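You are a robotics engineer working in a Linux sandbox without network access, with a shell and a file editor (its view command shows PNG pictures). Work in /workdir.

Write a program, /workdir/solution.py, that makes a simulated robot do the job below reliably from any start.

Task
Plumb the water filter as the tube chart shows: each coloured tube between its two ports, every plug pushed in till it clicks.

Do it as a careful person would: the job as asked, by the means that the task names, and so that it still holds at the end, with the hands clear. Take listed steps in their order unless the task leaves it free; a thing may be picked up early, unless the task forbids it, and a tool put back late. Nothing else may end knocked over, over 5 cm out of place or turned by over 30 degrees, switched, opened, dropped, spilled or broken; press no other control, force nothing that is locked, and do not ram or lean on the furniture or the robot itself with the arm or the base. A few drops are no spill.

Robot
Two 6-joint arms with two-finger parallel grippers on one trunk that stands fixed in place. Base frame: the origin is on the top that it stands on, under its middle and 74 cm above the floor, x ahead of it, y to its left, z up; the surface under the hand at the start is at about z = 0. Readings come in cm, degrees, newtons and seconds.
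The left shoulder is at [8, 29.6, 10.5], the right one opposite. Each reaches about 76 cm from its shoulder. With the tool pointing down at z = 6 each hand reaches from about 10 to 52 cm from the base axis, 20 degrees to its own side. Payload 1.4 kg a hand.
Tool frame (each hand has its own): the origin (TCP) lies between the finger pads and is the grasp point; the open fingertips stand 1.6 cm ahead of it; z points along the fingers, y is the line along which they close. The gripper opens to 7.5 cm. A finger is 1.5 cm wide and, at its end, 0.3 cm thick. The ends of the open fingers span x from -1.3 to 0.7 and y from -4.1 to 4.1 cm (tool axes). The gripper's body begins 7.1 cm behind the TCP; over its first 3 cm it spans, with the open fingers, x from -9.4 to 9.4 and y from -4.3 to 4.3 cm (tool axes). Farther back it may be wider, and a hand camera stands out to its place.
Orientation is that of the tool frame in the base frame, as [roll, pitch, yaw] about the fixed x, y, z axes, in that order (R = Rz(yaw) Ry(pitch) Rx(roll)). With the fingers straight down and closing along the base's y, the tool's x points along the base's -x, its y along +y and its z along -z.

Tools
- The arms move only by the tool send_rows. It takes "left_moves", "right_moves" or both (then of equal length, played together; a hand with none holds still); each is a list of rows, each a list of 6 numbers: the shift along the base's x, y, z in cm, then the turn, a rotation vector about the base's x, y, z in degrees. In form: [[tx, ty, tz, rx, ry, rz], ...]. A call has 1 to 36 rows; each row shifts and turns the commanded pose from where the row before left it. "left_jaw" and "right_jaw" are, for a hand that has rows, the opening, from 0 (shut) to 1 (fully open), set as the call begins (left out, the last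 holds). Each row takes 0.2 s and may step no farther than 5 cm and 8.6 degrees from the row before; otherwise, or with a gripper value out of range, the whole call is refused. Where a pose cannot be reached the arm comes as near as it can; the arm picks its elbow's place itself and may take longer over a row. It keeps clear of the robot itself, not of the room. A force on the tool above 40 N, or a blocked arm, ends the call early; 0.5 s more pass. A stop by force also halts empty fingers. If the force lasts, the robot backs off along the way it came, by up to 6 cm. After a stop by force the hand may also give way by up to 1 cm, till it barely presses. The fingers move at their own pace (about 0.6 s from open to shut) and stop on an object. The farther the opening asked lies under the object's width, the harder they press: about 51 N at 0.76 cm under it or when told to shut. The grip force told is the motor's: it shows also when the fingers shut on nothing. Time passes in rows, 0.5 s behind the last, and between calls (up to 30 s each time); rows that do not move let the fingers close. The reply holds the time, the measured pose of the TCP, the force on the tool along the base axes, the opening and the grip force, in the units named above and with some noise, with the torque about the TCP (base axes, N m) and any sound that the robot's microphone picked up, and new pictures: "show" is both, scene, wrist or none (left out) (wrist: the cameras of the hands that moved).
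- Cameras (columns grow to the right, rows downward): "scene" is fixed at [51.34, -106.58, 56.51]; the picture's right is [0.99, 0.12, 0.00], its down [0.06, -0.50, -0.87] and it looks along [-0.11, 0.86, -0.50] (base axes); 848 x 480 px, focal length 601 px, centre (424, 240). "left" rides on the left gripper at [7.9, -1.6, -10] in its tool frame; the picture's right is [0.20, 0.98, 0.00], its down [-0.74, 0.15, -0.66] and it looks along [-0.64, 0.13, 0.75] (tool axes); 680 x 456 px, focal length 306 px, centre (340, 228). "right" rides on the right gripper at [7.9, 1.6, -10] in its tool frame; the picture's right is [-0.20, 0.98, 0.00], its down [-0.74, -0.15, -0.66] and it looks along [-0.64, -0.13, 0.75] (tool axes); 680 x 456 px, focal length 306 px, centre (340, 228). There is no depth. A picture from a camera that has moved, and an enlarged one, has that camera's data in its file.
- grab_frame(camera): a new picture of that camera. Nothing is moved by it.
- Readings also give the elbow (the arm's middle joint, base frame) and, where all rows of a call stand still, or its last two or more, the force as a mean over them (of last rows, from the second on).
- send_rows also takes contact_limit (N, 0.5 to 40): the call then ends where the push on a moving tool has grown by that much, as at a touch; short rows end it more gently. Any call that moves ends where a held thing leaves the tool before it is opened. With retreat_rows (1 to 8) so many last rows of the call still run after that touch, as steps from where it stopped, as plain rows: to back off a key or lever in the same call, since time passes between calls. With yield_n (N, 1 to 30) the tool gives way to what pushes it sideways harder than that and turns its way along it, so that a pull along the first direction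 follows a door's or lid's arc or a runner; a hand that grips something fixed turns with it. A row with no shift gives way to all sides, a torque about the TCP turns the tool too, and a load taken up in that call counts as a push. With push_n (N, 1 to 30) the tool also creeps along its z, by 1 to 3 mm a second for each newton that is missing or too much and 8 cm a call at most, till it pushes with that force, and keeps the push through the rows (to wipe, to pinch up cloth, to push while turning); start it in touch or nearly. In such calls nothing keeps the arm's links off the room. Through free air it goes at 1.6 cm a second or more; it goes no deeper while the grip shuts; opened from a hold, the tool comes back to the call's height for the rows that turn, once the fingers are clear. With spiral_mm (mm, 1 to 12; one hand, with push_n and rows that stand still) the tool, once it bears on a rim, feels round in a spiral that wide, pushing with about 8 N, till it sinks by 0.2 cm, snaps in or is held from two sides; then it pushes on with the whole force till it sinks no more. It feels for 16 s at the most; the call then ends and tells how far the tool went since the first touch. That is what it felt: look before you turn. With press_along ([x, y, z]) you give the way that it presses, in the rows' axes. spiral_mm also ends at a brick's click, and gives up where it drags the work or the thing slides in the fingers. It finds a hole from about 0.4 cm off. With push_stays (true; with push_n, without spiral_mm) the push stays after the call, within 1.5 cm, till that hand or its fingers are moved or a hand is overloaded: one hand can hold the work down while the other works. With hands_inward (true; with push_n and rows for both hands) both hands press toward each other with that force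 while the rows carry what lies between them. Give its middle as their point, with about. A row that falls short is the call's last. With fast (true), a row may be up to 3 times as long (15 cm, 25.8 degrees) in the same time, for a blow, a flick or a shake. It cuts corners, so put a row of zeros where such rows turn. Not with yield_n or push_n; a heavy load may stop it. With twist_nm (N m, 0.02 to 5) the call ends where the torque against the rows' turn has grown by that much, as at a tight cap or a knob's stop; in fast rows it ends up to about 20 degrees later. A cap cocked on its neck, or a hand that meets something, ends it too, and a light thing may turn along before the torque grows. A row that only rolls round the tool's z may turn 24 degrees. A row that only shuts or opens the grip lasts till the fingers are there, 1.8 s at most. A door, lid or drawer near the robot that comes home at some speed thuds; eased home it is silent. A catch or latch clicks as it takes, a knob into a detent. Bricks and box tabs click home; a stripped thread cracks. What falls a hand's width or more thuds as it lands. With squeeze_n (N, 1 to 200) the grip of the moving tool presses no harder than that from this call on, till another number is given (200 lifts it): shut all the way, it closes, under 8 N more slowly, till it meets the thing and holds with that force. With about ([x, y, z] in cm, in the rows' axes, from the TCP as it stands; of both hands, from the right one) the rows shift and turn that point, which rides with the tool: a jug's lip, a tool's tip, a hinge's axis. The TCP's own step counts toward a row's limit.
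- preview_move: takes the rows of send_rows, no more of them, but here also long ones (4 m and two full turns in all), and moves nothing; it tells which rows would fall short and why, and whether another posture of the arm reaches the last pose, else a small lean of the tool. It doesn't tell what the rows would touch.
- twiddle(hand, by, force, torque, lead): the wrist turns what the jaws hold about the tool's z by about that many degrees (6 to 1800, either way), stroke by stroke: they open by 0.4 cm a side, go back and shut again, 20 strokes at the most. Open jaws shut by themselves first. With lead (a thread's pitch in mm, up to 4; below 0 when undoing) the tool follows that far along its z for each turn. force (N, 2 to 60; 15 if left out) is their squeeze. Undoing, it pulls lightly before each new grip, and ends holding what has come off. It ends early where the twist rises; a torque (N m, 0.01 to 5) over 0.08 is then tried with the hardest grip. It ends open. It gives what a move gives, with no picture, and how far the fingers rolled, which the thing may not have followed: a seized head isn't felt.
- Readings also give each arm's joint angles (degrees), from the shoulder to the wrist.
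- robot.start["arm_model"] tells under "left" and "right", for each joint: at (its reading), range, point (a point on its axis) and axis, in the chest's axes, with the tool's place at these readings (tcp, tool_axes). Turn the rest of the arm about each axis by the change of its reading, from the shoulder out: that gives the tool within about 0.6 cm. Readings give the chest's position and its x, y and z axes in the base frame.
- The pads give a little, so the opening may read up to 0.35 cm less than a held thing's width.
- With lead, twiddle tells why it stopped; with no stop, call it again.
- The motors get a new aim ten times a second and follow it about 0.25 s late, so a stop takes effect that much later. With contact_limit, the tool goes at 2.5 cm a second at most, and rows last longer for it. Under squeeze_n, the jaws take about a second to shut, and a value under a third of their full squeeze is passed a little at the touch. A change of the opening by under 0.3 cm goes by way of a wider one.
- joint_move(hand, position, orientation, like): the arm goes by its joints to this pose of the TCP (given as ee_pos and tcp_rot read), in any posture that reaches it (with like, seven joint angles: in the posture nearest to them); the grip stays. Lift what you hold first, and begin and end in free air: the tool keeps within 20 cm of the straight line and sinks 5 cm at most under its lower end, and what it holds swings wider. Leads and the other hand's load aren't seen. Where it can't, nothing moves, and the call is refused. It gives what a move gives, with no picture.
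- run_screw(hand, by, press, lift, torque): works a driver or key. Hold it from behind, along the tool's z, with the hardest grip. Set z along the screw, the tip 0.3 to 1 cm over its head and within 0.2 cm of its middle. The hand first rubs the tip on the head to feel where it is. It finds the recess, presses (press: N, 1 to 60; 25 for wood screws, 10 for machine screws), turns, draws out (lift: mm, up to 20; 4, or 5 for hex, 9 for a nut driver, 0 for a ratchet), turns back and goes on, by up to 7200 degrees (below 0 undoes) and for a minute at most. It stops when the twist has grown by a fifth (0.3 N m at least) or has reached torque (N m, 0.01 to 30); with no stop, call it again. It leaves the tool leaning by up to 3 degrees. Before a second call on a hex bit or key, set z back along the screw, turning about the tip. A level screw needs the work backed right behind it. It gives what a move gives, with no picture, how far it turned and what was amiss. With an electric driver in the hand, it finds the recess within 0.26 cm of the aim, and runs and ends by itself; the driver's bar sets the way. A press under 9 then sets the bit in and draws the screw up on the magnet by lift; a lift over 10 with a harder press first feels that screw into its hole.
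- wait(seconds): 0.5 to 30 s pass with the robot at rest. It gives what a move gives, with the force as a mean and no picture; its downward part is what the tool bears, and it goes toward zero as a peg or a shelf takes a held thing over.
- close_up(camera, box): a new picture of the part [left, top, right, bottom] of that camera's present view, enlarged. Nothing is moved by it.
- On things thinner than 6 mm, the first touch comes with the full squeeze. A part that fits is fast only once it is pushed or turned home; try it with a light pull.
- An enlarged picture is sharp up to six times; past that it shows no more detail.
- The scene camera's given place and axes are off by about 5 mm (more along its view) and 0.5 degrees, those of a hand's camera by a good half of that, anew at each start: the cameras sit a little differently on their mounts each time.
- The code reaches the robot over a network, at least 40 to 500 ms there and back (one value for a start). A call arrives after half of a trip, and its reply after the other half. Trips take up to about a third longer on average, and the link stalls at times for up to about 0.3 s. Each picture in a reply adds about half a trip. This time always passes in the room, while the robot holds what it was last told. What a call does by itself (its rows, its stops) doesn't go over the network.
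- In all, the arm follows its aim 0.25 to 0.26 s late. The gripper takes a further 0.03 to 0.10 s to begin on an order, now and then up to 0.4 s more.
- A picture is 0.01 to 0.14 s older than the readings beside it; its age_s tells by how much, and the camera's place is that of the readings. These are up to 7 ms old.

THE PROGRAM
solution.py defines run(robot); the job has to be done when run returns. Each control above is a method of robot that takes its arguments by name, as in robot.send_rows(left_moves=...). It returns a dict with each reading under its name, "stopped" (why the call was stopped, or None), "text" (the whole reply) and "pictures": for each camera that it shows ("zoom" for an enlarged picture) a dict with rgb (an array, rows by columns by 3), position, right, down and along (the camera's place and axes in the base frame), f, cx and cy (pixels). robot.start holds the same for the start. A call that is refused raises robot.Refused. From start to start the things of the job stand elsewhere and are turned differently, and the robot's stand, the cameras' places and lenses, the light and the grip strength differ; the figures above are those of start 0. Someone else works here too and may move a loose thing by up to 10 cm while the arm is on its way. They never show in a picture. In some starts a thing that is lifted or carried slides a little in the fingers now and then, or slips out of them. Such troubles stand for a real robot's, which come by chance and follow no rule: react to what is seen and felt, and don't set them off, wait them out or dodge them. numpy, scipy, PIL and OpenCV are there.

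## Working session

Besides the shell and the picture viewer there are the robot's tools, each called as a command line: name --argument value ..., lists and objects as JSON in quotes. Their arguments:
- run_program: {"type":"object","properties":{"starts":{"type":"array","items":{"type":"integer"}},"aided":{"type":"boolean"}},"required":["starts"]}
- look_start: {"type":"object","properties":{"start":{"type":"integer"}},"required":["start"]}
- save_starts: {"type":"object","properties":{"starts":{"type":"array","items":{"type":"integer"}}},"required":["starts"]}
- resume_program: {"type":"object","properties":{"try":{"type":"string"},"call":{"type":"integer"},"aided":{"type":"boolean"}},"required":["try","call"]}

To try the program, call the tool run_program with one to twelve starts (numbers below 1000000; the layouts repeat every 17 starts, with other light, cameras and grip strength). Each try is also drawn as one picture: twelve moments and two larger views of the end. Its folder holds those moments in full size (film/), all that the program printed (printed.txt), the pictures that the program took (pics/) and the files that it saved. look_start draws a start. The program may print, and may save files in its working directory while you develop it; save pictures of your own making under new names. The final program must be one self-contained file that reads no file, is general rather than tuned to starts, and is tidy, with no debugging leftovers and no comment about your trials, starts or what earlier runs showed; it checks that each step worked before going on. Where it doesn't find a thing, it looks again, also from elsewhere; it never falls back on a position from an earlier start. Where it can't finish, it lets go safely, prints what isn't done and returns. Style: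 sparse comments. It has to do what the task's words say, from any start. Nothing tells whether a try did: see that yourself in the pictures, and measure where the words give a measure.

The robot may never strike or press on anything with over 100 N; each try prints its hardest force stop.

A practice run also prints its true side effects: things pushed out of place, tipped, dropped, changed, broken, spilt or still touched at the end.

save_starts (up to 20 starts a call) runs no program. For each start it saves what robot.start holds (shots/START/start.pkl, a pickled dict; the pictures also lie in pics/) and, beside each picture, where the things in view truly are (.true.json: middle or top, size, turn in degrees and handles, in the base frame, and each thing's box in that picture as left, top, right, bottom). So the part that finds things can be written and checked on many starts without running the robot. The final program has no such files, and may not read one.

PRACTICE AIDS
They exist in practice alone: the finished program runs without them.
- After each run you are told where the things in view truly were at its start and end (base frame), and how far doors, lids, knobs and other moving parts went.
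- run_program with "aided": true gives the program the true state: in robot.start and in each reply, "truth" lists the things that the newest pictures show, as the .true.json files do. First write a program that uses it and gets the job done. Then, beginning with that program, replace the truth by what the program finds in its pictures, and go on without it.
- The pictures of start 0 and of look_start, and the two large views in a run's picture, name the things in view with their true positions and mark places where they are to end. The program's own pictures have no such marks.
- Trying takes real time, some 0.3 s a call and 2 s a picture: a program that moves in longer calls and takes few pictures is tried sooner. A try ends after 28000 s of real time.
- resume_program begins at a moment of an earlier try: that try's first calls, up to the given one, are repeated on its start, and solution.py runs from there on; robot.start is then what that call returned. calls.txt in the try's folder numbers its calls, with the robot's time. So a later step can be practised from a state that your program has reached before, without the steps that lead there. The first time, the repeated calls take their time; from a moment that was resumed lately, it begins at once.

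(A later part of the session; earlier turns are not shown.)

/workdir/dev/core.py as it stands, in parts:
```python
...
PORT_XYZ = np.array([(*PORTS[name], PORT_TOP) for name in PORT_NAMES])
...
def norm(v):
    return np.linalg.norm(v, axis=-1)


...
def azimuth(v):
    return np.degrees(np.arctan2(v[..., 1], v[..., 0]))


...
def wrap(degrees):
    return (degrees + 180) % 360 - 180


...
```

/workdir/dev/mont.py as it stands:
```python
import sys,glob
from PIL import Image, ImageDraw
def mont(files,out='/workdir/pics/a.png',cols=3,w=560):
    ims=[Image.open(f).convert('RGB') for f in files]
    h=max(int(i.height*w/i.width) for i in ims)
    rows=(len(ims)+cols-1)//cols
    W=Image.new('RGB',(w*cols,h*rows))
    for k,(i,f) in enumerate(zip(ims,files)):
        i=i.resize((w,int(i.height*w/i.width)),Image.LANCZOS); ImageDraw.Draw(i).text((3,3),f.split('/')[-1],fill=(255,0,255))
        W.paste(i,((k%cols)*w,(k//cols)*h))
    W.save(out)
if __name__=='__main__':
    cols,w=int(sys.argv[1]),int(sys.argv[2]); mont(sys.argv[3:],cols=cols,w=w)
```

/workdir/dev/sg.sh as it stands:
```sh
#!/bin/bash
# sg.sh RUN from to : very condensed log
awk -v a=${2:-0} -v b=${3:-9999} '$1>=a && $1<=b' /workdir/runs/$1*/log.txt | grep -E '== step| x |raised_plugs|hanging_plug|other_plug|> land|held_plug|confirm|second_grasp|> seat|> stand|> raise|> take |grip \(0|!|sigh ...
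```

```bash
cd /workdir/dev; cat ../runs/031_start57/printed.txt; W=190 ./sg.sh 031_start57 | head -120
```

```text
black tube: its plug is too far askew in the fingers
black tube: its plug is too far askew in the fingers
black tube: its plug is not where it was
black tube: it hangs out of reach
black tube: its plug is not where it was
black tube: the fingers missed its plug
black tube: a plug has come out
orange tube: the hand was stopped
black tube: the fingers missed its plug
black tube: the fingers missed its plug
black tube: the fingers missed its plug
black tube: the fingers missed its plug
black tube: the fingers closed behind its plug
aborted
time 1550 calls 664 cpu 295 real 3553 mem 240
16 == step black []
18 > take (black ([69.78 -24.72 0.75] [-0.49 0.87 0. ] 0.64) 135.00 -30.00 0.00 
20 confirm ([69.8 -24.23 0.9 ] [-0.56 0.83 -0.05] [0.39]) | [67.7, -23.6, 0.8]t90
25 < grip (0.00) = 1.29 
31 == step black []
33 > take (black ([36. -29.97 0.75] [-0.25 0.97 0. ] 0.61) -95.00 0.00 0.00 
35 confirm ([36.04 -29.57 0.75] [-0.24 0.97 0. ] [0.74]) | [28.1, -31.0, 0.8]t90
38 < grip (0.00) = 1.29 
44 == step black []
46 > take (black ([36.96 -34.22 0.75] [0.62 0.79 0. ] 0.72) -41.00 0.00 0.00 
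48 confirm ([36.94 -34.34 0.75] [0.58 0.81 0. ] [0.51]) from ([36.96 -34.22 0.75] [0.62 0.79 0. ]) 
52 < grip (0.00) = 1.31 
54 > seat (black 4 290.00 (3.50 3.90))
55 < sight_hole (black 4) = [44.01 -25.43 6.1 ] off [0.04 0.02 0. ] 
56 < held_plug = (([-0.32 -0. 1.44] [-0.67 0. 0.74]) 1.20) from [-0.33 0. 1.43] th -40.9 -> -42.1 [45.1, -30.1, 9.9]t9 
56 > land (black [44.01 -25.43 6.1 ] 290.00 [0.21 2.09 -0. ])
58 < hanging_plug = ([48.28 -24.95 9.15] [-0.15 0.09 -0.98] 0.62) 
58 < other_plug (black) = [48.28 -24.95 0. ] 
63 < hanging_plug = ([47.99 -25.55 8.37] [-0.07 0.21 -0.98] 0.59) [46.2, -24.9, 8.2]t14 
63 < other_plug (black [47.95 -25.41 8.5 ]) = [47.99 -25.55 0. ] 
64 ! ['heard: snap'] F [0.2, 0.3, 21.6] at [42.25, -25.54, 8.39]
68 == step black [(4)]
72 < hanging_plug = ([48.14 -25.28 8.01] [-0.12 0.16 -0.98] 0.62) [46.2, -24.9, 8.2]t15 
72 second_grasp (1.02 -35.00 240.00 290.00)
74 confirm ([47.93 -25.03 8.07] [-0.12 0.16 -0.98] [0.55]) | [46.2, -24.9, 8.2]t15
79 < grip (0.00) = 1.34 
80 > seat (black 7 290.00 (1.50 3.00))
81 < sight_hole (black 7) = [61.96 -18.62 6.1 ] off [0.24 0.06 0. ] 
82 < held_plug = (([0.01 -0. 1.01] [-0.48 -0. 0.88]) 1.57) from [-0.3 -0. 1.41] th -34.9 -> -28.6 [58.5, -21.3, 11.3]t7 
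82 x seat its plug is too far askew in the fingers
82 > stand (black ([48.14 -25.28 8.01] [-0.12 0.16 -0.98]))
88 == step black [(4)]
92 < hanging_plug = ([48.02 -25.45 8.47] [-0.14 0.15 -0.98] 0.62) [46.2, -24.9, 8.2]t13 
92 second_grasp (1.06 -35.00 250.00 290.00)
94 confirm ([48.02 -25.27 8.5 ] [-0.14 0.15 -0.98] [0.52]) | [46.2, -24.9, 8.2]t13
99 < grip (0.00) = 1.31 
100 > seat (black 7 290.00 (1.50 3.00))
101 < sight_hole (black 7) = [61.99 -18.63 6.1 ] off [0.27 0.05 0. ] 
102 < held_plug = (([-0.12 -0. 1.65] [-0.27 0. 0.96]) 1.54) from [-0.34 0. 1.46] th -35.2 -> -15.7 [58.3, -20.9, 10.2]t19 
102 x seat its plug is too far askew in the fingers
102 > stand (black ([48.02 -25.45 8.47] [-0.14 0.15 -0.98]))
112 == step black [(4)]
116 < hanging_plug = ([47.56 -25.03 8.97] [-0.09 0.16 -0.98] 0.24) [46.6, -27.0, 6.1]t27 
118 < hanging_plug = ([47.81 -28.7 8.9 ] [-0.1 -0.18 -0.98] 0.29) [46.6, -27.0, 6.1]t27 
120 < hanging_plug = ([47.54 -25.3 8.58] [-0.16 0.13 -0.98] 0.32) 
120 second_grasp (0.65 -35.00 250.00 290.00)
122 confirm ([47.31 -24.85 8.68] [-0.16 0.13 -0.98] [0.1]) | [46.6, -27.0, 6.1]t27
124 == step black [(4)]
128 < hanging_plug = ([48.72 -27.6 6.82] [-0.06 0.06 -1. ] 0.24) [44.1, -25.4, 6.6]t19 
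130 < hanging_plug = ([46.69 -29.02 7.81] [-0.23 -0.2 -0.95] 0.25) [43.5, -26.7, 5.1]t20 
132 < hanging_plug = ([47.52 -25.34 8.44] [-0.14 0.22 -0.97] 0.28) [43.5, -26.7, 5.1]t20 
136 < raised_plugs = (([45.87 -27.44 5.69] [0.3 -0.09 0.95] 0.54) ([39.46 -22.06 9.1 ] [-0.63 -0.71 0.31] 0.49)) [43.4, -26.7, 5.1]t20 
136 second_grasp (-9.05 -35.00 260.00 290.00)
136 > raise_plug
136 second_grasp (-9.30 -40.00 130.00 160.00)
141 == step black [(4)]
145 < hanging_plug = ([45.05 -27.62 5.56] [-0.43 0.12 -0.9 ] 0.40) [43.4, -26.7, 5.1]t20 
147 < hanging_plug = ([45.26 -27.64 5.68] [-0.41 0.09 -0.91] 0.36) [43.4, -26.7, 5.1]t20 
149 < hanging_plug = ([45.37 -27.62 5.77] [-0.37 0.09 -0.93] 0.32) [43.4, -26.7, 5.1]t20 
149 second_grasp (-9.05 -35.00 280.00 290.00)
149 > raise_plug
149 second_grasp (-1.17 -45.00 40.00 170.00)
152 confirm ([45.27 -27.55 5.81] [-0.37 0.09 -0.93] [0.29]) | [43.4, -26.7, 5.1]t20
155 < grip (0.15) = 0.41 
155 > stand (black ([47.94 -25.42 8.5 ] [-0.11 0.22 -0.97]))
156 ! ['heard: pop'] F [-1.6, -0.9, -0.3] at [47.84, -26.28, 12.56]
161 == step black [(4)]
165 < hanging_plug = ([47.65 -25.54 8.23] [-0.16 0.24 -0.96] 0.36) [51.6, -24.4, 1.7]t83 
167 < hanging_plug = ([47.25 -25.26 8.49] [-0.18 0.26 -0.95] 0.45) 
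167 second_grasp (0.67 -35.00 240.00 290.00)
170 confirm ([46.99 -24.8 8.67] [-0.18 0.26 -0.95] [0.14]) from ([47.25 -25.26 8.49] [-0.18 0.26 -0.95]) 
171 == step black [(4)]
175 < hanging_plug = ([48.09 -25.46 8.58] [-0.08 0.19 -0.98] 0.30) [51.6, -24.4, 1.7]t83 
177 < hanging_plug = ([48.15 -25.46 8.39] [-0.1 0.19 -0.98] 0.43) [51.6, -24.4, 1.7]t83 
177 second_grasp (1.05 -35.00 230.00 290.00)
179 confirm ([48.09 -25.49 8.4 ] [-0.1 0.19 -0.98] [0.01]) | [51.6, -24.4, 1.7]t83
182 < grip (0.00) = 0.01 
188 == step blue []
190 > take (blue ([21.41 -0.95 0.75] [1. -0.07 0. ] 0.92) 75.00 0.00 0.00 
193 confirm ([21.63 -0.63 0.75] [1. -0.08 0. ] [1.02]) | [20.0, -0.7, 0.8]t84 [20.2, 4.7, 0.8]t91
197 < grip (0.00) = 1.34 
204 == step blue []
206 > take (blue ([37.02 -34.01 0.75] [0.62 0.78 0. ] 1.01) -41.00 0.00 0.00 
208 confirm ([37.15 -34.13 0.75] [0.63 0.78 0. ] [0.76]) | [35.5, -33.4, 0.8]t90 [31.1, -30.1, 0.8]t90
211 < grip (0.00) = 1.27 
213 > seat (blue 6 160.00 (3.50 3.90))
218 < sight_hole (blue 6) = [53.8 -27.47 6.1 ] off [0.2 0.05 0. ] 
219 < held_plug = (([-0.32 -0. 1.5 ] [-0.66 0. 0.75]) 1.44) from [-0.35 0. 1.48] th -40.8 -> -41.1 [51.3, -22.7, 13.2]t1 [47.6, -24.7, 12.1]t10 
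228 ! ['heard: snap'] F [-2.8, -1.0, 20.8] at [52.05, -26.76, 7.66]
232 == step blue [(6)]
236 < hanging_plug = ([50.1 -29.46 6. ] [0.2 0.09 -0.98] 0.65) [51.8, -27.1, 6.9]t0 [48.2, -29.1, 5.8]t10 
236 second_grasp (1.34 -45.00 140.00 280.00)
239 confirm ([49.96 -29.47 5.97] [0.2 0.09 -0.98] [0.74]) | [51.8, -27.1, 6.9]t0 [48.2, -29.1, 5.8]t10
243 < grip (0.00) = 1.35 
244 > seat (blue 5 280.00 (1.50 3.00))
245 < sight_hole (blue 5) = [46.85 -28.29 6.1 ] off [0.09 -0.27 0. ] 
246 < held_plug = (([-0.22 -0. 1.33] [-0.74 0. 0.68]) 1.17) from [-0.34 -0. 1.5 ] th -44.8 -> -47.5 [51.8, -27.1, 6.9]t1 [43.4, -30.1, 10.0]t3 
276 < sight_hole (blue 5) = [46.7 -28.15 6.1 ] off [-0.06 -0.13 0. ] 
277 < held_plug = (([-0.23 -0. 1.33] [-0.74 -0. 0.67]) 1.17) from [-0.22 -0. 1.33] th -47.5 -> -48.1 [51.8, -27.1, 6.9]t1 [44.7, -31.2, 10.5]t1 
288 ! ['heard: snap'] F [-2.0, 0.7, 21.6] at [44.87, -27.95, 7.86]
292 == step green []
296 > take (green ([24.14 8.13 0.75] [-1. 0.01 0. ] 0.89) -95.00 0.00 0.00 
299 confirm ([24.08 8.14 0.75] [-1. 0.09 0. ] [0.97]) | [21.9, 8.2, 0.8]t86 [21.7, 1.5, 0.8]t84
302 < grip (0.00) = 1.32 
309 == step green []
311 > take (green ([32.05 -29.2 0.75] [0.46 0.89 0. ] 0.94) -41.00 0.00 0.00 
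313 confirm ([32.07 -29.3 0.75] [0.47 0.88 0. ] [0.73]) | [30.3, -28.7, 0.8]t90 [27.3, -26.8, 0.8]t90
316 < grip (0.00) = 1.30 
318 > seat (green 8 180.00 (3.50 3.90))
319 < sight_hole (green 8) = [56.98 -14.01 6.1 ] off [0.12 0.21 0. ] 
320 < held_plug = (([-0.27 -0. 1.47] [-0.66 0. 0.75]) 1.32) from [-0.3 0. 1.45] th -40.8 -> -41.4 [51.6, -11.6, 11.9]t1 [49.2, -14.9, 9.6]t12 
320 > land (green [56.98 -14.01 6.1 ] 180.00 [0.09 0.03 -0. ])
322 < hanging_plug = ([54.21 -16.74 8.98] [0.12 0.1 -0.99] 0.48) [55.1, -13.0, 10.9]t0 [52.3, -16.2, 8.6]t12 
322 < other_plug (green) = [54.21 -16.74 0. ] 
329 < hanging_plug = ([54.14 -16.55 8.29] [0.06 0.09 -0.99] 0.48) [55.0, -13.8, 7.5]t0 [52.4, -16.2, 8.3]t9 
329 < other_plug (green [54.28 -17.01 8.5 ]) = [54.14 -16.55 0. ] 
330 ! ['heard: snap'] F [0.1, -0.6, 20.4] at [54.97, -13.94, 7.22]
334 == step green [(8)]
338 < hanging_plug = ([54.33 -16.57 8.35] [0.1 0.17 -0.98] 0.68) [55.0, -13.8, 6.9]t0 [52.4, -16.2, 8.3]t9 
338 second_grasp (1.99 -40.00 290.00 170.00)
```

```bash
cd /workdir/dev; cat pm.py; python3 pm.py 031_start57:74 031_start57:81 031_start57:82 031_start57:94 031_start57:101 031_start57:102; awk '$1>=72 && $1<=112' ../runs/031_start57/log.txt | cut -c1-200
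```

```text
# pm.py RUN:n RUN:n ... : pictures from several runs, with crest lines
from rl import *
from mont import mont
fs=[];C={}
for a in sys.argv[1:]:
    name,n=a.split(':'); n=int(n); name=name if '_' in name else '027_start'+name
    R=C.setdefault(name,None) or Run(name); C[name]=R
    n=min((k for k in R.vs if k>=n)); B=flat_pose(*R.D['values'][19:])
    v=R.view(n); im=v.rgb[...,::-1].copy(); P=apply(B,PORT_XYZ)
    for k,(u,p) in enumerate(zip(v.project(P),P)):
        if abs(u).max()<2000: cv2.circle(im,tuple(np.int32(u)),2,(255,0,255),-1); cv2.putText(im,'%d'%k,tuple(np.int32(u+8)),0,.4,(255,0,255))
    fs.append('/tmp/pv%s_%d.png'%(name[-2:],n)); cv2.imwrite(fs[-1],im)
mont(fs,cols=2 if len(fs)<=4 else 3,w=680 if len(fs)<=4 else 520)
  72  184   < follow_filter  = True [ 43.14 -13.15  47.43] 
  72  184   < hanging_plug  = ([ 48.14 -25.28   8.01] [-0.12  0.16 -0.98] 0.62) [46.2, -24.9, 8.2] y67 t15 [1.8s]
  72  184  < find_hanging  = ([ 48.14 -25.28   8.01] [-0.12  0.16 -0.98] 0.62)  [2.8s]
  72  184  second_grasp (1.02 -35.00 240.00 290.00)
  72  184  > take_hanging (black ([ 48.14 -25.28   8.01] [-0.12  0.16 -0.98] 0.62) -35.00 240.00)
  73  191   < travel ([-20.17  31.76  87.76  73.41  47.15  90.36] 3.00) = None err [-0.2   0.27 -0.43  0.27  0.04 -0.5 ] 
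  74  191   confirm ([ 47.93 -25.03   8.07] [-0.12  0.16 -0.98] [0.55]) from ([ 48.14 -25.28   8.01] [-0.12  0.16 -0.98]) [46.2, -24.9, 8.2] y67 t15
  78  198   < settle  = None err [0.04 0.03 0.06] rot [ 0.04 -0.18  0.02] 
  79  200   < grip (0.00) = 1.34  
  80  203  > seat (black 7 290.00 (1.50 3.00))
  81  203   < sight_hole (black 7) = [ 61.96 -18.62   6.1 ] off [0.24 0.06 0.  ] 
  82  203   < held_plug  = (([ 0.01 -0.    1.01] [-0.48 -0.    0.88]) 1.57) from [-0.3  -0.    1.41] th -34.9 -> -28.6 [58.5, -21.3, 11.3] y68 t7 [0.6s]
  82  203  x seat its plug is too far askew in the fingers
  82  203  > let_go (black)
  82  203   > stand (black ([ 48.14 -25.28   8.01] [-0.12  0.16 -0.98]))
  85  210    < settle  = None err [-0.08 -0.06  0.08] rot [0.09 0.   0.16] 
  87  212    < grip (3.00) = 3.01  
  88  215  == step black [np.int64(4)] cpu 59 real 650
  88  215  > find_hanging (black)
  89  217   < travel ([-24.97  26.65  90.78  74.54  40.5   91.77]) = None err [ 0.03 -0.   -0.35  0.06  0.62  0.25] 
  90  217   < follow_filter  = True [ 43.14 -13.15  47.43] 
  91  222   < travel ([-11.64   0.56 113.41  57.5   68.06  73.04]) = None err [-0.82 -0.76 -0.03  0.39 -1.23 -0.93] 
  92  222   < follow_filter  = True [ 43.14 -13.15  47.43] 
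  92  222   < hanging_plug  = ([ 48.02 -25.45   8.47] [-0.14  0.15 -0.98] 0.62) [46.2, -24.9, 8.2] y67 t13 [1.6s]
  92  222  < find_hanging  = ([ 48.02 -25.45   8.47] [-0.14  0.15 -0.98] 0.62)  [2.3s]
  92  222  second_grasp (1.06 -35.00 250.00 290.00)
  92  222  > take_hanging (black ([ 48.02 -25.45   8.47] [-0.14  0.15 -0.98] 0.62) -35.00 250.00)
  93  229   < travel ([-20.08  28.37  90.6   71.84  48.31  95.48] 3.00) = None err [ 0.05  0.44  0.04  0.53  0.73 -0.45] 
  94  229   confirm ([ 48.02 -25.27   8.5 ] [-0.14  0.15 -0.98] [0.52]) from ([ 48.02 -25.45   8.47] [-0.14  0.15 -0.98]) [46.2, -24.9, 8.2] y67 t13
  98  236   < settle  = None err [-0.03  0.09  0.1 ] rot [0.07 0.04 0.04] 
  99  237   < grip (0.00) = 1.31  
 100  240  > seat (black 7 290.00 (1.50 3.00))
 101  240   < sight_hole (black 7) = [ 61.99 -18.63   6.1 ] off [0.27 0.05 0.  ] 
 102  240   < held_plug  = (([-0.12 -0.    1.65] [-0.27  0.    0.96]) 1.54) from [-0.34  0.    1.46] th -35.2 -> -15.7 [58.3, -20.9, 10.2] y70 t19 [0.9s]
 102  240  x seat its plug is too far askew in the fingers
 102  240  > let_go (black)
 102  240   > stand (black ([ 48.02 -25.45   8.47] [-0.14  0.15 -0.98]))
 105  247    < settle  = None err [-0.19 -0.11  0.08] rot [-0.23 -0.13  0.3 ] 
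 107  250    < grip (3.00) = 3.01  
 108  253  > inspect ()
 109  260   < travel ([ 6.58 14.   74.79 76.04 62.44 89.48]) = None err [-0.38 -0.3  -1.05  0.53 -0.08 -0.69] [1.6s]
 110  260   < follow_filter  = True [ 43.14 -13.15  47.43] 
 111  264   < travel ([  2.74   5.7   80.53  74.57  77.96 107.33]) = None err [ 0.11  0.66 -0.2   0.29 -0.38  0.  ] 
 112  264   < follow_filter  = True [ 43.14 -13.15  47.43] 
 112  264  == step black [np.int64(4)] cpu 66 real 743
 112  264  > find_hanging (black)
```

View /workdir/pics/a.png

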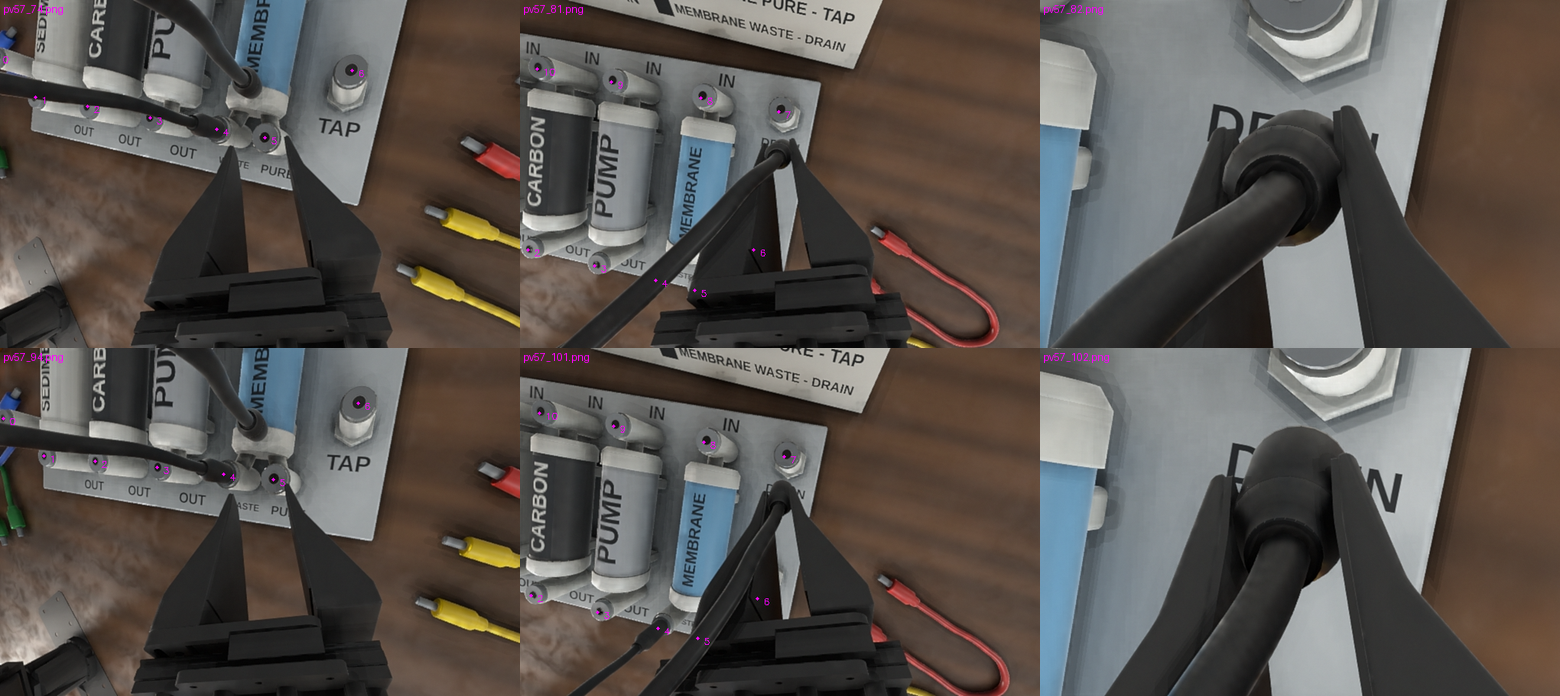

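```bash
cd /workdir/dev; cat > r1.py <<'E'
import re,glob,numpy as np
from core import *
P=dict(red=(0,11),orange=(1,10),yellow=(2,9),green=(3,8),black=(4,7),blue=(5,6))
rows=[]
for f in sorted(glob.glob('/workdir/runs/0[23]*/log.txt')):
    if f.split('/')[-2][:3]<'024': continue
    cur=None
    for l in open(f):
        m=re.search(r'> seat \((\w+) (\d+) ([\d.-]+) \((\d\.\d+)',l)
        if m:
            cur=dict(run=f.split('/')[-2],n=l.split()[0],c=m[1],port=int(m[2]),b=float(m[3]),second=m[4]=='1.50',th=[],pokes=0,out='',sights=0); rows.append(cur); continue
        if cur is None: continue
        m=re.search(r'held_plug.*\) ([\d.]+)\) from.* th ([\d.-]+) -> ([\d.-]+)',l)
        if m: cur['th'].append((float(m[2]),float(m[3]),float(m[1])))
        if 'x seat' in l: cur['out']=l.split('x seat')[1].strip()
        if 'sight_hole' in l: cur['sights']+=1
        if '< depth' in l: cur['pokes']+=1
        if '== step' in l or 'let_go' in l: cur=None
out=[]
for r in rows:
    if not r['second']: continue
    o=sum(P[r['c']])-r['port']; d=PORT_XYZ[o]-PORT_XYZ[r['port']]
    rel=wrap(azimuth(d)-(r['b']-90))
    out.append((rel,r,norm(d)))
for rel,r,d in sorted(out,key=lambda o:o[0]):
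    print('%5.0f d%2.0f'%(rel,d),r['run'],r['n'],r['c'],r['port'],int(r['b']),' '.join('%.0f>%.0f'%t[:2] for t in r['th']),'p%d'%r['pokes'],r['out'])
E
python3 r1.py | awk '{print}' | cut -c1-130
```

```text
 -176 d15 026_start22 59 red 0 240 -35>-34 p3 
 -176 d15 027_start38 71 red 0 240 -40>-39 p3 
 -176 d15 027_start50 65 red 0 240 -40>-41 p3 
 -176 d15 031_start62 413 red 0 240 -40>-42 p3 
 -176 d15 031_start67 65 red 0 240 -35>-40 p3 
 -166 d15 027_start34 601 red 0 230 -40>-38 p7 
 -166 d15 027_start43 462 red 0 230 -40>-43 -43>-44 p12 
 -166 d15 031_start51 609 red 0 230 -40>-44 p4 
 -166 d15 031_start60 515 red 0 230 -35>-35 p3 
 -156 d15 026_start17 79 red 0 220 -25>-28 p3 
 -156 d15 027_start41 528 red 0 220 -40>-44 p4 
 -156 d15 031_start58 446 red 0 220 -40>-40 p3 
 -146 d15 026_start23 90 red 0 210 -40>-39 p3 
 -146 d15 026_start30 78 red 0 210 -40>-39 p3 
 -146 d15 031_start57 561 red 0 210 -40>-43 p3 
 -142 d18 027_start43 402 orange 1 210 -40>-41 p3 
 -142 d18 031_start60 356 orange 1 210 -40>-19 -40>-21 -40>-22 -40>-21 p18 its plug did not go in
 -142 d18 031_start60 438 orange 1 210 -45>-45 p3 
 -142 d18 031_start62 339 orange 1 210 -40>-41 p3 
 -132 d18 027_start40 581 orange 1 200 -40>-41 p3 
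 -132 d18 027_start41 408 orange 1 200 -40>-39 p3 
 -132 d18 031_start57 481 orange 1 200 -45>-47 p3 
 -132 d18 031_start58 361 orange 1 200 -45>-47 p3 
 -122 d18 027_start40 478 yellow 2 190 -45>-45 p3 
 -122 d18 027_start43 330 yellow 2 190 -45>-46 p3 
 -122 d18 031_start57 421 yellow 2 190 -45>-44 p3 
 -122 d18 031_start60 264 yellow 2 190 -40>-41 p3 
 -122 d18 031_start62 263 yellow 2 190 -40>-40 p3 
 -115 d19 027_start43 272 green 3 180 -40>-38 p3 
 -112 d18 027_start34 436 orange 1 180 -20>-19 p3 
 -112 d18 027_start41 323 yellow 2 180 -40>-40 p4 
 -112 d18 031_start51 534 orange 1 180 -20>-23 p3 
 -112 d18 031_start58 296 yellow 2 180 -40>-41 p3 
 -112 d18 027_start48 192 orange 10 0 -40>-40 p3 
 -105 d19 027_start40 317 green 3 170  p0 its port is not where it was
 -105 d19 027_start40 342 green 3 170 -40>-40 p0 its plug sits badly in the fingers
 -105 d19 027_start40 365 green 3 170 -40>-39 p0 its plug sits badly in the fingers
 -105 d19 027_start40 383 green 3 170 -40>-40 p0 its plug sits badly in the fingers
 -105 d19 027_start40 405 green 3 170 -40>-41 p3 
 -105 d19 031_start57 344 green 3 170 -40>-38 p3 
 -105 d19 031_start60 202 green 3 170 -40>-40 p3 
 -105 d19 031_start62 202 green 3 170 -40>-40 p3 
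 -102 d18 026_start19 137 orange 10 350 -40>-41 p8 
 -102 d18 026_start22 127 orange 10 350 -45>-55 p0 its plug sits badly in the fingers
 -102 d18 026_start22 243 orange 10 350 -30>-30 p5 
 -102 d18 027_start34 371 yellow 2 170 -30>-30 p3 
 -102 d18 027_start35 165 orange 10 350 -40>-38 p6 
 -102 d18 027_start36 139 orange 10 350 -40>-40 p3 
 -102 d18 027_start38 165 orange 10 350 -40>-37 p3 
 -102 d18 027_start42 128 orange 10 350 -40>-41 p3 
 -102 d18 027_start48 251 yellow 9 350 -40>-37 p3 
 -102 d18 031_start51 315 yellow 2 170 -30>-28 p3 
 -102 d18 031_start52 134 orange 10 350 -40>-39 p5 
 -102 d18 031_start55 146 orange 10 350 -40>-41 p3 
 -102 d18 031_start61 246 orange 10 350 -40>-41 p5 
  -97 d19 031_start62 143 black 4 160 -30>-32 p3 
  -96 d15 026_start26 102 red 11 340 -20>-16 p4 
  -95 d19 027_start34 270 green 3 160 -40>-43 p3 
  -95 d19 031_start58 215 green 3 160 -40>-41 p3 
  -92 d18 026_start22 306 yellow 9 340 -40>-40 p5 
  -92 d18 027_start35 244 yellow 9 340 -40>-36 p4 
  -92 d18 027_start36 198 yellow 9 340 -40>-34 p4 
  -92 d18 027_start38 221 yellow 9 340 -40>-40 p4 
  -92 d18 027_start42 184 yellow 9 340 -40>-41 p7 
  -92 d18 027_start50 134 orange 10 340 -40>-40 p3 
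  -92 d18 031_start52 200 yellow 9 340 -40>-39 p3 
  -92 d18 031_start55 208 yellow 9 340 -35>-35 p3 
  -92 d18 031_start61 315 yellow 9 340 -40>-37 p3 
  -92 d18 031_start67 136 orange 10 340 -40>-41 p6 
  -87 d19 031_start60 143 black 4 150 -30>-33 p3 
  -85 d19 024_start5 98 green 8 330 -15>-10 p3 
  -85 d19 031_start55 266 green 8 330 -36>-36 p3 
  -83 d 7 031_start55 411 blue 6 310 -45>-46 p3 
  -82 d18 029_start50 222 yellow 9 330 -40>-36 p5 
  -82 d18 031_start66 235 yellow 9 330 -30>-29 p3 
  -82 d18 031_start67 204 yellow 9 330 -40>-40 p3 
  -77 d19 027_start38 395 black 7 320 -40>-39 p3 
  -77 d19 031_start51 142 black 4 140 -36>-34 p3 
  -75 d19 027_start38 296 green 8 320 -20>-24 p5 
  -73 d 7 024_start2 201 blue 6 300 -40>-34 p3 
  -73 d 7 024_start5 157 blue 6 300 -35>-34 p3 
  -73 d 7 026_start22 547 blue 6 300 -40>-31 p4 
  -73 d 7 027_start38 455 blue 6 300 -40>-39 p3 
  -73 d 7 027_start42 405 blue 6 300 -40>-39 p7 
  -73 d 7 031_start59 402 blue 6 300 -40>-38 p4 
  -73 d 7 031_start66 427 blue 6 300 -40>-37 p3 
  -72 d18 026_start23 133 orange 10 320 -35>-38 p4 
  -72 d18 026_start30 204 orange 10 320 -26>-25 -25>-27 -27>-19 p9 its plug did not go in
  -67 d19 026_start22 490 black 7 310 -40>-37 p3 
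  -67 d19 027_start50 640 black 7 310 -45>-50 p9 
  -67 d19 031_start59 343 black 7 310 -45>-42 p4 
  -67 d19 031_start66 373 black 7 310 -45>-42 p3 
  -63 d 7 026_start23 535 blue 6 290 -45>-35 p6 
  -63 d 7 027_start36 406 blue 6 290 -45>-44 p3 
  -63 d 7 027_start40 199 blue 6 290 -45>-43 -43>-43 p12 
  -63 d 7 027_start50 718 blue 6 290 -40>-39 p3 
  -63 d 7 031_start61 550 blue 6 290 -40>-35 p3 
  -53 d 7 027_start41 193 blue 6 280 -45>-44 p3 
  -47 d19 026_start23 469 black 7 290 -35>-40 p4 
  -47 d19 031_start57 80 black 7 290 -35>-29 p0 its plug is too far askew in the fingers
  -47 d19 031_start57 100 black 7 290 -35>-16 p0 its plug is too far askew in the fingers
  -43 d 7 027_start34 62 blue 6 270 -40>-40 p6 
   28 d18 026_start22 150 orange 10 220 -15>-15 -15>-20 -15>-15 p16 its plug did not go in
   44 d15 027_start48 95 red 0 20 -45>-43 p0 its plug sits badly in the fingers
   44 d15 027_start40 654 red 11 200 -45>-44 p0 its plug sits badly in the fingers
   54 d15 027_start35 62 red 0 10 -45>-43 p0 its plug sits badly in the fingers
   54 d15 027_start35 79 red 0 10 -45>-43 p3 
   54 d15 027_start36 63 red 0 10 -45>-44 p3 
   54 d15 027_start42 58 red 0 10 -46>-47 p3 
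   54 d15 031_start52 63 red 0 10 -45>-44 p3 
   54 d15 031_start55 68 red 0 10 -45>-45 p4 
   54 d15 031_start59 63 red 0 10 -46>-46 p5 
   54 d15 031_start61 82 red 0 10 -45>-41 p3 
   54 d15 031_start66 66 red 0 10 -45>-44 p3 
   68 d18 031_start65 241 yellow 2 0 -45>-46 p3 
   73 d19 024_start11 139 black 7 170 -35>-41 p6 
   75 d19 027_start41 250 green 8 170 -45>-45 p4 
   78 d18 026_start19 270 yellow 2 350 -26>-11 p5 
   78 d18 031_start59 147 orange 1 350 -45>-42 p3 
   83 d19 027_start34 167 black 7 160 -45>-47 p0 its plug sits badly in the fingers
   83 d19 027_start34 187 black 7 160 -45>-45 p5 
   83 d19 027_start41 125 black 7 160 -45>-42 p3 
   83 d19 031_start58 139 black 7 160 -45>-45 p3 
   88 d18 031_start59 209 yellow 2 340 -45>-45 p3 
   88 d18 031_start66 141 orange 1 340 -45>-44 p3 
   95 d19 026_start22 414 green 3 330 -26>-47 -47>-32 p8 
   95 d19 027_start35 328 green 3 330 -45>-45 -45>-45 p10 
   95 d19 027_start36 273 green 3 330 -45>-42 p3 
   95 d19 027_start48 366 green 3 330 -45>-42 p3 
   95 d19 031_start52 259 green 3 330 -45>-45 p4 
   95 d19 031_start65 304 green 3 330  p0 its port is not to be seen
   95 d19 031_start65 328 green 3 330 -45>-46 p5 
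   97 d 7 027_start35 591 blue 5 310  p0 its port is not where it was
   97 d 7 027_start35 616 blue 5 310 -40>-43 -43>-43 -43>-43 p19 
   97 d 7 027_start48 508 blue 5 310 -40>-40 p6 
   97 d 7 031_start52 396 blue 5 310 -45>-40 -40>-40 -40>-41 p22 
   97 d 7 031_start65 466 blue 5 310  p0 its port is not to be seen
   97 d 7 031_start65 490 blue 5 310 -40>-39 p4 
   98 d18 026_start26 216 orange 1 330 -21>-21 p7 
   98 d18 026_start26 362 yellow 2 330 -15>-17 p3 
  103 d19 027_start35 443 black 4 320 -45>-43 p0 its plug sits badly in the fingers
  103 d19 027_start35 463 black 4 320 -45>-57 p0 its plug sits badly in the fingers
  103 d19 027_start36 337 black 4 320 -45>-44 p3 
  103 d19 027_start48 437 black 4 320 -45>-44 p6 
  103 d19 031_start52 322 black 4 320 -45>-41 p3 
  103 d19 031_start55 338 black 4 320 -45>-45 p3 
  103 d19 031_start65 403 black 4 320 -45>-44 p4 
  105 d19 027_start42 269 green 3 320 -45>-43 p3 
  105 d19 027_start50 404 green 3 320 -46>-46 -46>-46 -46>-46 p21 its plug did not go in
  105 d19 027_start50 512 green 3 320 -45>-44 p3 
  105 d19 031_start59 271 green 3 320 -45>-47 p3 
  105 d19 031_start61 414 green 3 320 -45>-44 p3 
  105 d19 031_start66 298 green 3 320 -45>-45 p3 
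  105 d19 031_start67 264 green 3 320 -46>-46 p8 
  108 d18 026_start30 313 yellow 2 320 -30>-37 p6 
  113 d19 027_start42 342 black 4 310 -45>-45 p3 
  113 d19 031_start61 486 black 4 310 -45>-46 p4 
  117 d 7 024_start11 61 blue 5 290 -35>-39 p3 
  117 d 7 031_start62 71 blue 5 290 -40>-43 p3 
  123 d19 024_start2 82 black 4 300 -40>-40 p6 its port is not where it was
  123 d19 024_start2 123 black 4 300 -46>-43 p3 
  123 d19 031_start67 355 black 4 300  p0 its port is not to be seen
  125 d19 026_start23 361 green 3 300  p0 it slipped from the fingers
  125 d19 026_start23 383 green 3 300 -26>-40 p6 
  125 d19 026_start30 394 green 3 300 -30>-27 p4 the hand was stopped at a port
  127 d 7 027_start43 64 blue 5 280 -40>-41 p3 
  127 d 7 031_start57 244 blue 5 280 -45>-48 -48>-48 p13 
  127 d 7 031_start58 63 blue 5 280 -45>-41 p3 
  127 d 7 031_start60 62 blue 5 280 -40>-41 p3 
  137 d 7 031_start51 64 blue 5 270 -40>-41 p3 
  174 d15 026_start19 62 red 0 250 -35>-33 p4 
  174 d15 027_start48 113 red 0 250 -35>-36 p3 
  174 d15 031_start65 91 red 0 250 -35>-36 p4 
  178 d18 031_start65 172 orange 1 250 -35>-35 p3 
```

```bash
cd /workdir/dev; cat ../runs/031_start67/printed.txt; awk '$1>=325 && $1<=420' ../runs/031_start67/log.txt | grep -v "< depth" | cut -c1-200
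```

```text
black tube: its port is not to be seen
black tube: it hangs out of reach
black tube: its plug is not where it was
black tube: the fingers missed its plug
black tube: it hangs out of reach
black tube: it hangs out of reach
blue tube: its port is not to be seen
blue tube: the hand was stopped at a port
blue tube: its plug did not go in
blue tube: the hand was stopped at a port
blue tube: its plug did not go in
blue tube: its plug did not go in
aborted
time 2151 calls 878 cpu 495 real 6179 mem 243
 325  765   < follow_filter  = False [ 34.27 -28.74   4.67] 
 325  765   < lying_plugs  = (([ 19.72 -66.93   0.75] [-0.77 -0.64  0.  ] 0.82) ([ 15.79 -62.79   0.75] [-0.78 -0.62  0.  ] 0.71)) [20.2, -67.1, 0.8] y137 t90 [0.7s]
 325  765  < find_free  = (([ 19.72 -66.93   0.75] [-0.77 -0.64  0.  ] 0.82) ([ 15.79 -62.79   0.75] [-0.78 -0.62  0.  ] 0.71))  [0.9s]
 325  765  < pick_options  =  [(0.98, 1, 75, 0, 0), (0.98, -1, 75, 0, 0), (0.96, 1, -75, 0, 0), (0.95, -1, -70, 0, 0), (0.95, 1, -70, 0, 0)] [0.5s]
 325  765  > take (black ([ 19.72 -66.93   0.75] [-0.77 -0.64  0.  ] 0.82) -41.00 0.00 0.00 (([ 15.79 -62.79   0.75] [-0.78 -0.62  0.  ] 0.71)))
 326  773   < travel ([-53.25  23.04  95.11  56.03 138.96  85.91] 3.40) = None err [-0.02  0.41 -1.99  2.47 -0.76  0.44] 
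 327  773   confirm ([ 19.57 -66.79   0.75] [-0.68 -0.73  0.  ] [0.31]) from ([ 19.72 -66.93   0.75] [-0.77 -0.64  0.  ]) [20.2, -67.1, 0.8] y137 t90
 329  777   < settle  = None err [-0.02 -0.02  0.18] rot [-0.13 -0.07 -0.12] 
 330  778   < grip (0.00) = 1.30  
 330  778  > lift (black)
 332  786  < travel ([-49.23  25.5   86.04  69.79  49.09  85.75]) = None err [-0.23 -1.33 -0.14 -0.07  0.93  1.36] 
 332  786  > seat (black 7 310.00 (3.50 3.90))
 333  786   < sight_hole (black 7) = [ 44.11 -45.31   6.1 ] off [-0.05  0.11  0.  ] 
 334  786   < held_plug  = (([-0.57  0.    1.67] [-0.67 -0.    0.74]) 1.36) from [-0.08  0.    1.57] th -40.8 -> -42.0  [0.6s]
 337  793   < settle  = None err [ 0.03  0.08 -0.28] rot [ 0.39  0.35 -0.2 ] 
 339  797       !  ['heard: snap'] F [1.0, -0.1, 19.7] at [43.94, -46.68, 8.66]
 341  801   < push_home  = True [-0.12  0.  ] 
 342  802   < grip (3.00) = 3.00  
 343  805  == step black [np.int64(7)] cpu 172 real 1881
 343  805  > find_hanging (black)
 344  807   < travel ([-51.26  25.77  93.57  53.87  54.18  87.27]) = None err [ 0.17  0.63 -0.19  0.12 -0.96 -0.09] 
 345  807   < follow_filter  = True [ 34.27 -28.74   4.67] 
 346  812   < travel ([-43.99   5.75 109.62  43.5   56.73  28.23]) = None err [-0.91  0.43 -0.76  0.43 -0.58 -0.11] 
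 347  812   < follow_filter  = False [ 34.27 -28.74   4.67] 
 347  812   < hanging_plug  = ([ 41.48 -42.24   4.85] [ 0.06 -0.25 -0.97] 0.53) [44.9, -45.2, 6.9] y45 t0 [2.2s]
 347  812  < find_hanging  = ([ 41.48 -42.24   4.85] [ 0.06 -0.25 -0.97] 0.53)  [2.7s]
 347  812  second_grasp (0.63 -45.00 40.00 300.00)
 347  812  > take_hanging (black ([ 41.48 -42.24   4.85] [ 0.06 -0.25 -0.97] 0.53) -45.00 40.00)
 348  818   < travel ([-47.65  27.4   88.21  68.3   55.58  63.52] 3.00) = None err [ 0.4  -0.85  0.91 -0.83  0.37 -0.67] 
 349  818   confirm ([ 41.57 -42.09   4.82] [ 0.06 -0.25 -0.97] [0.35]) from ([ 41.48 -42.24   4.85] [ 0.06 -0.25 -0.97]) [44.9, -45.2, 6.9] y45 t0
 353  827   < settle  = None err [-0.14 -0.29  0.07] rot [-0.44 -0.01 -0.46] 
 354  828   < grip (0.00) = 1.34  
 355  833  > seat (black 4 300.00 (1.50 3.00))
 356  833    < follow_filter  = False [ 34.27 -28.74   4.67] [0.6s]
 358  835    < follow_filter  = False [ 34.27 -28.74   4.67] [0.6s]
 360  838    < follow_filter  = False [ 34.27 -28.74   4.67] 
 360  838   x sight_hole its port is not to be seen
 360  838  x seat its port is not to be seen
 360  838  > let_go (black)
 360  838   > stand (black ([ 41.48 -42.24   4.85] [ 0.06 -0.25 -0.97]))
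 361  843       !  ['heard: pop'] F [-16.3, -1.9, 0.0] at [37.51, -39.19, 13.14]
 362  845        ! stopped in row 7 (right hand): the force on the tool passed its limit at 43 N (the readings are from after the [] F [-6.0, -2.2, 4.7] at [37.07, -39.09, 12.52]
 362  845    x settle the hand was stopped
 362  845   x stand the hand was stopped
 363  847   < grip (3.00) = 2.98  
 364  849  > inspect ()
 365  851   < travel ([-51.07   5.83 103.05  79.78  40.69  76.94]) = None err [ 0.58  2.17  1.5  -3.8   7.59  2.31] 
 366  851   < follow_filter  = False [ 34.27 -28.74   4.67] 
 367  854   < travel ([-57.83   0.18  92.4   68.95  54.03  72.69]) = None err [-0.34  2.07 -3.14 -2.55 -6.78 -1.05] 
 368  854   < follow_filter  = False [ 34.27 -28.74   4.67] 
 368  854  == step black [np.int64(7)] cpu 179 real 2050
 368  854  > find_hanging (black)
 369  858   < travel ([-54.35  26.7  100.4   66.09  41.42  74.3 ]) = None err [-0.03 -1.67  0.82 -0.87 -0.54  0.35] 
 370  858   < follow_filter  = False [ 34.27 -28.74   4.67] 
 371  864   < travel ([-34.71 -11.01 117.96  53.53  87.55  35.03]) = None err [ 0.08  0.82 -0.51  0.38 -0.18  1.07] 
 372  864   < follow_filter  = False [ 34.27 -28.74   4.67] [0.7s]
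 372  864   < hanging_plug  = ([ 42.78 -40.35   9.41] [ 0.25  0.14 -0.96] 0.07)  [1.8s]
 373  875   < travel ([  10.36   35.94   62.71   79.48  120.15 -108.69]) = None err [-0.22 -1.42  1.76 -1.11 -0.58 -0.74] [0.7s]
 374  875   < follow_filter  = False [ 34.27 -28.74   4.67] [0.5s]
 374  875   < hanging_plug  = ([ 40.63 -40.01   8.55] [ 0.01  0.19 -0.98] 0.09)  [2.2s]
 375  887   < travel ([ -4.62  33.87  58.49  75.32 114.9   53.18]) = None err [ 0.17 -0.47  0.53 -0.71 -0.77 -0.99] 
 376  887   < follow_filter  = False [ 34.27 -28.74   4.67] 
 376  887   < hanging_plug  = ([ 41.75 -42.15   4.92] [ 0.19 -0.12 -0.97] 0.07) [47.3, -24.5, 3.6] y95 t4 [3.5s]
 376  887   > find_raised (black [ 44.16 -45.42   7.25] 24)
 377  898    < travel ([-32.23   0.01  93.21  58.15  76.8   18.58]) = None err [-0.1   0.45 -0.69  0.04  0.67  0.46] [1.2s]
 378  898    < follow_filter  = False [ 34.27 -28.74   4.67] 
 379  904    < travel ([-65.15  22.28 103.79  67.13  27.02  85.97]) = None err [ 0.06 -0.1   1.09 -1.29  0.13 -0.45] 
 380  904    < follow_filter  = False [ 34.27 -28.74   4.67] 
 380  904    < raised_plugs  = (([ 31.06 -43.99   9.64] [0.47 0.22 0.85] 0.40))  [2.3s]
 381  909    < travel ([-101.48  -10.44  137.35   81.52   29.73   63.27]) = None err [-0.45  0.66  0.13  0.44 -0.42 -1.08] 
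 382  909    < follow_filter  = False [ 34.27 -28.74   4.67] [1.7s]
 382  909    < raised_plugs  = (([ 32.17 -27.62   5.52] [ 0.98 -0.12 -0.18] 0.62) ([ 23.02 -29.66   7.27] [-0.03 -0.73 -0.68] 0.49))  [3.4s]
 382  909   < find_raised  = (([ 32.17 -27.62   5.52] [ 0.98 -0.12 -0.18] 0.62) ([ 23.02 -29.66   7.27] [-0.03 -0.73 -0.68] 0.49))  [9.3s]
 382  909  < find_hanging  = ([ 32.17 -27.62   5.52] [ 0.98 -0.12 -0.18] 0.62)  [20.1s]
 382  909  second_grasp (-2.30 -45.00 20.00 320.00)
 382  909  > raise_plug (black ([ 32.17 -27.62   5.52] [ 0.98 -0.12 -0.18] 0.62))
 382  909   second_grasp (-9.30 -40.00 170.00 260.00)
 382  909  x raise_plug it hangs out of reach
 382  909  > let_go (black)
 383  917   < grip (3.00) = 3.03  
 383  917  > inspect ()
 384  920   < travel ([-75.42 -22.17 130.04  80.93  34.49  68.26]) = None err [-0.35  0.21  0.03  0.5  -0.04 -0.22] 
 385  920   < follow_filter  = False [ 34.27 -28.74   4.67] [1.5s]
 386  925   < travel ([-77.96 -28.04 127.81  76.52  39.74  65.68]) = None err [ 0.48  0.31 -0.16 -0.06 -0.09  0.41] 
 387  925   < follow_filter  = False [ 34.27 -28.74   4.67] [1.9s]
 387  925  == step black [np.int64(7)] cpu 205 real 2253
 387  925  > find_hanging (black)
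 388  929   < travel ([-71.54 -34.39 136.76  59.88  34.04  63.82]) = None err [-0.14 -0.36 -0.14 -0.3   0.64  0.25] 
 389  929   < follow_filter  = False [ 34.27 -28.74   4.67] 
 390  934   < travel ([-60.96   4.23 114.61  74.57  55.74 100.79]) = None err [-0.1  -1.07  1.2  -1.13 -0.66 -0.02] 
 391  934   < follow_filter  = False [ 34.27 -28.74   4.67] [1.8s]
 391  934   < hanging_plug  = ([ 42.43 -40.14   8.85] [ 0.19  0.13 -0.97] 0.06)  [1.8s]
 392  944   < travel ([-5.57 13.52 73.85 73.03 96.84 65.67]) = None err [ 0.08 -0.1   0.16  0.17  0.56  0.87] 
 393  944   < follow_filter  = False [ 34.27 -28.74   4.67] [1.8s]
 393  944   < hanging_plug  = ([ 36.75 -42.16   6.43] [-0.34 -0.05 -0.94] 0.13)  [2.5s]
 394  956   < travel ([-36.9   15.55  92.25  79.18  82.1  111.4 ]) = None err [ 0.05  0.07 -0.48  0.18  0.14 -0.6 ] [1.0s]
 395  956   < follow_filter  = False [ 34.27 -28.74   4.67] 
 395  956   < hanging_plug  = ([ 36.99 -41.22   8.33] [-0.46  0.13 -0.88] 0.13)  [3.1s]
 395  956   > find_raised (black [ 44.16 -45.42   7.25] 24)
 396  963    < travel ([-29.66  14.08  72.28  79.62  84.44 101.14]) = None err [-0.16 -0.3   0.82 -0.35 -0.33  0.57] 
 397  963    < follow_filter  = False [ 34.27 -28.74   4.67] 
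 398  968    < travel ([-65.15  22.28 103.79  67.13  27.02  85.97]) = None err [ 0.38 -0.44 -0.41  0.18  0.88  0.15] 
 399  968    < follow_filter  = False [ 34.27 -28.74   4.67] 
 399  968    < raised_plugs  = (([ 32.1  -28.15   5.85] [ 0.96  0.01 -0.27] 0.60) ([ 23.51 -35.99   5.89] [-0.91  0.38  0.2 ] 0.47))  [2.8s]
 399  968   < find_raised  = (([ 32.1  -28.15   5.85] [ 0.96  0.01 -0.27] 0.60) ([ 23.51 -35.99   5.89] [-0.91  0.38  0.2 ] 0.47))  [4.1s]
 399  968  < find_hanging  = ([ 32.1  -28.15   5.85] [ 0.96  0.01 -0.27] 0.60)  [17.7s]
 399  968  second_grasp (-2.06 -40.00 10.00 330.00)
 399  968  > raise_plug (black ([ 32.1  -28.15   5.85] [ 0.96  0.01 -0.27] 0.60))
 399  968   second_grasp (-2.55 -30.00 0.00 90.00)
 399  968   > take_hanging (black ([ 32.1  -28.15   5.85] [ 0.96  0.01 -0.27] 0.60) -30.00 0.00 2.65)
 400  981    < travel ([  6.17 -31.3  111.31  53.85  92.96   4.87] 3.00) = None err [-0.5   0.85 -0.79  0.97 -0.54  0.33] [0.7s]
 401  981    confirm ([ 32.1  -28.15   5.85] [ 0.96  0.01 -0.27] [0.22]) from ([ 32.1  -28.15   5.85] [ 0.96  0.01 -0.27]) 
 401  981   x take_hanging its plug is not where it was
 401  981  x raise_plug its plug is not where it was
 401  981  > let_go (black)
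 402  983   < grip (3.00) = 3.03  
 403  985  == step black [np.int64(7)] cpu 225 real 2413
 403  985  > find_hanging (black)
 404  989   < travel ([  6.88 -21.86 102.64  79.04  90.55  -3.14]) = None err [-0.   -0.1  -0.24  0.47 -0.19  0.3 ] 
 405  989   < follow_filter  = False [ 34.27 -28.74   4.67] [1.6s]
 406  998   < travel ([-59.16  27.32 101.06  78.95  38.22  57.97]) = None err [ 0.55 -0.15 -0.64 -0.04  0.45 -0.4 ] [0.6s]
 407  998   < follow_filter  = False [ 34.27 -28.74   4.67] [1.2s]
 407  998   < hanging_plug  = ([ 36.81 -42.23   6.31] [-0.41 -0.07 -0.91] 0.08)  [1.6s]
 408 1007   < travel ([ -2.27   2.74  78.46  78.51 111.08  98.87]) = None err [-0.81 -0.75  1.07 -1.2  -1.03 -0.3 ] 
 409 1007   < follow_filter  = False [ 34.27 -28.74   4.67] [0.6s]
 409 1007   < hanging_plug  = ([ 36.64 -42.22   6.21] [-0.36 -0.02 -0.93] 0.15)  [2.2s]
 410 1016   < travel ([-37.4   15.79  91.81  79.43  82.18 110.92]) = None err [ 0.13 -0.54  0.11  0.13  0.35  0.12] [0.7s]
 411 1016   < follow_filter  = False [ 34.27 -28.74   4.67] 
 411 1016   < hanging_plug  = ([ 38.2  -40.3    7.94] [-0.36  0.22 -0.91] 0.15)  [3.5s]
 411 1016   > find_raised (black [ 44.16 -45.42   7.25] 24)
 412 1025    < travel ([-40.31   7.63  86.07  68.75  69.61  80.29]) = None err [-0.03  0.78  0.22  0.4   0.02  0.24] 
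 413 1025    < follow_filter  = False [ 34.27 -28.74   4.67] 
 414 1029    < travel ([-65.15  22.28 103.79  67.13  27.02  85.97]) = None err [ 0.5  -0.97 -0.44 -0.63  0.73  0.39] 
 415 1029    < follow_filter  = False [ 34.27 -28.74   4.67] 
 415 1029    < raised_plugs  = (([ 32.15 -27.66   5.6 ] [ 0.97 -0.05 -0.24] 0.60) ([ 31.66 -31.35   6.68] [ 0.55 -0.73 -0.41] 0.46))  [2.2s]
 415 1029   < find_raised  = (([ 32.15 -27.66   5.6 ] [ 0.97 -0.05 -0.24] 0.60) ([ 31.66 -31.35   6.68] [ 0.55 -0.73 -0.41] 0.46))  [3.2s]
 415 1029  < find_hanging  = ([ 32.15 -27.66   5.6 ] [ 0.97 -0.05 -0.24] 0.60)  [16.8s]
 415 1029  second_grasp (-2.01 -45.00 20.00 320.00)
 415 1029  > raise_plug (black ([ 32.15 -27.66   5.6 ] [ 0.97 -0.05 -0.24] 0.60))
 415 1029   second_grasp (-2.75 -30.00 10.00 80.00)
 415 1029   > take_hanging (black ([ 32.15 -27.66   5.6 ] [ 0.97 -0.05 -0.24] 0.60) -30.00 10.00 2.90)
 416 1040    < travel ([ -2.58 -34.76 114.87  51.78  84.51   9.77] 3.00) = None err [-1.46  0.47 -0.55  1.08 -1.56  0.2 ] 
 417 1040    confirm ([ 32.15 -27.66   5.6 ] [ 0.97 -0.05 -0.24] [0.22]) from ([ 32.15 -27.66   5.6 ] [ 0.97 -0.05 -0.24]) 
```

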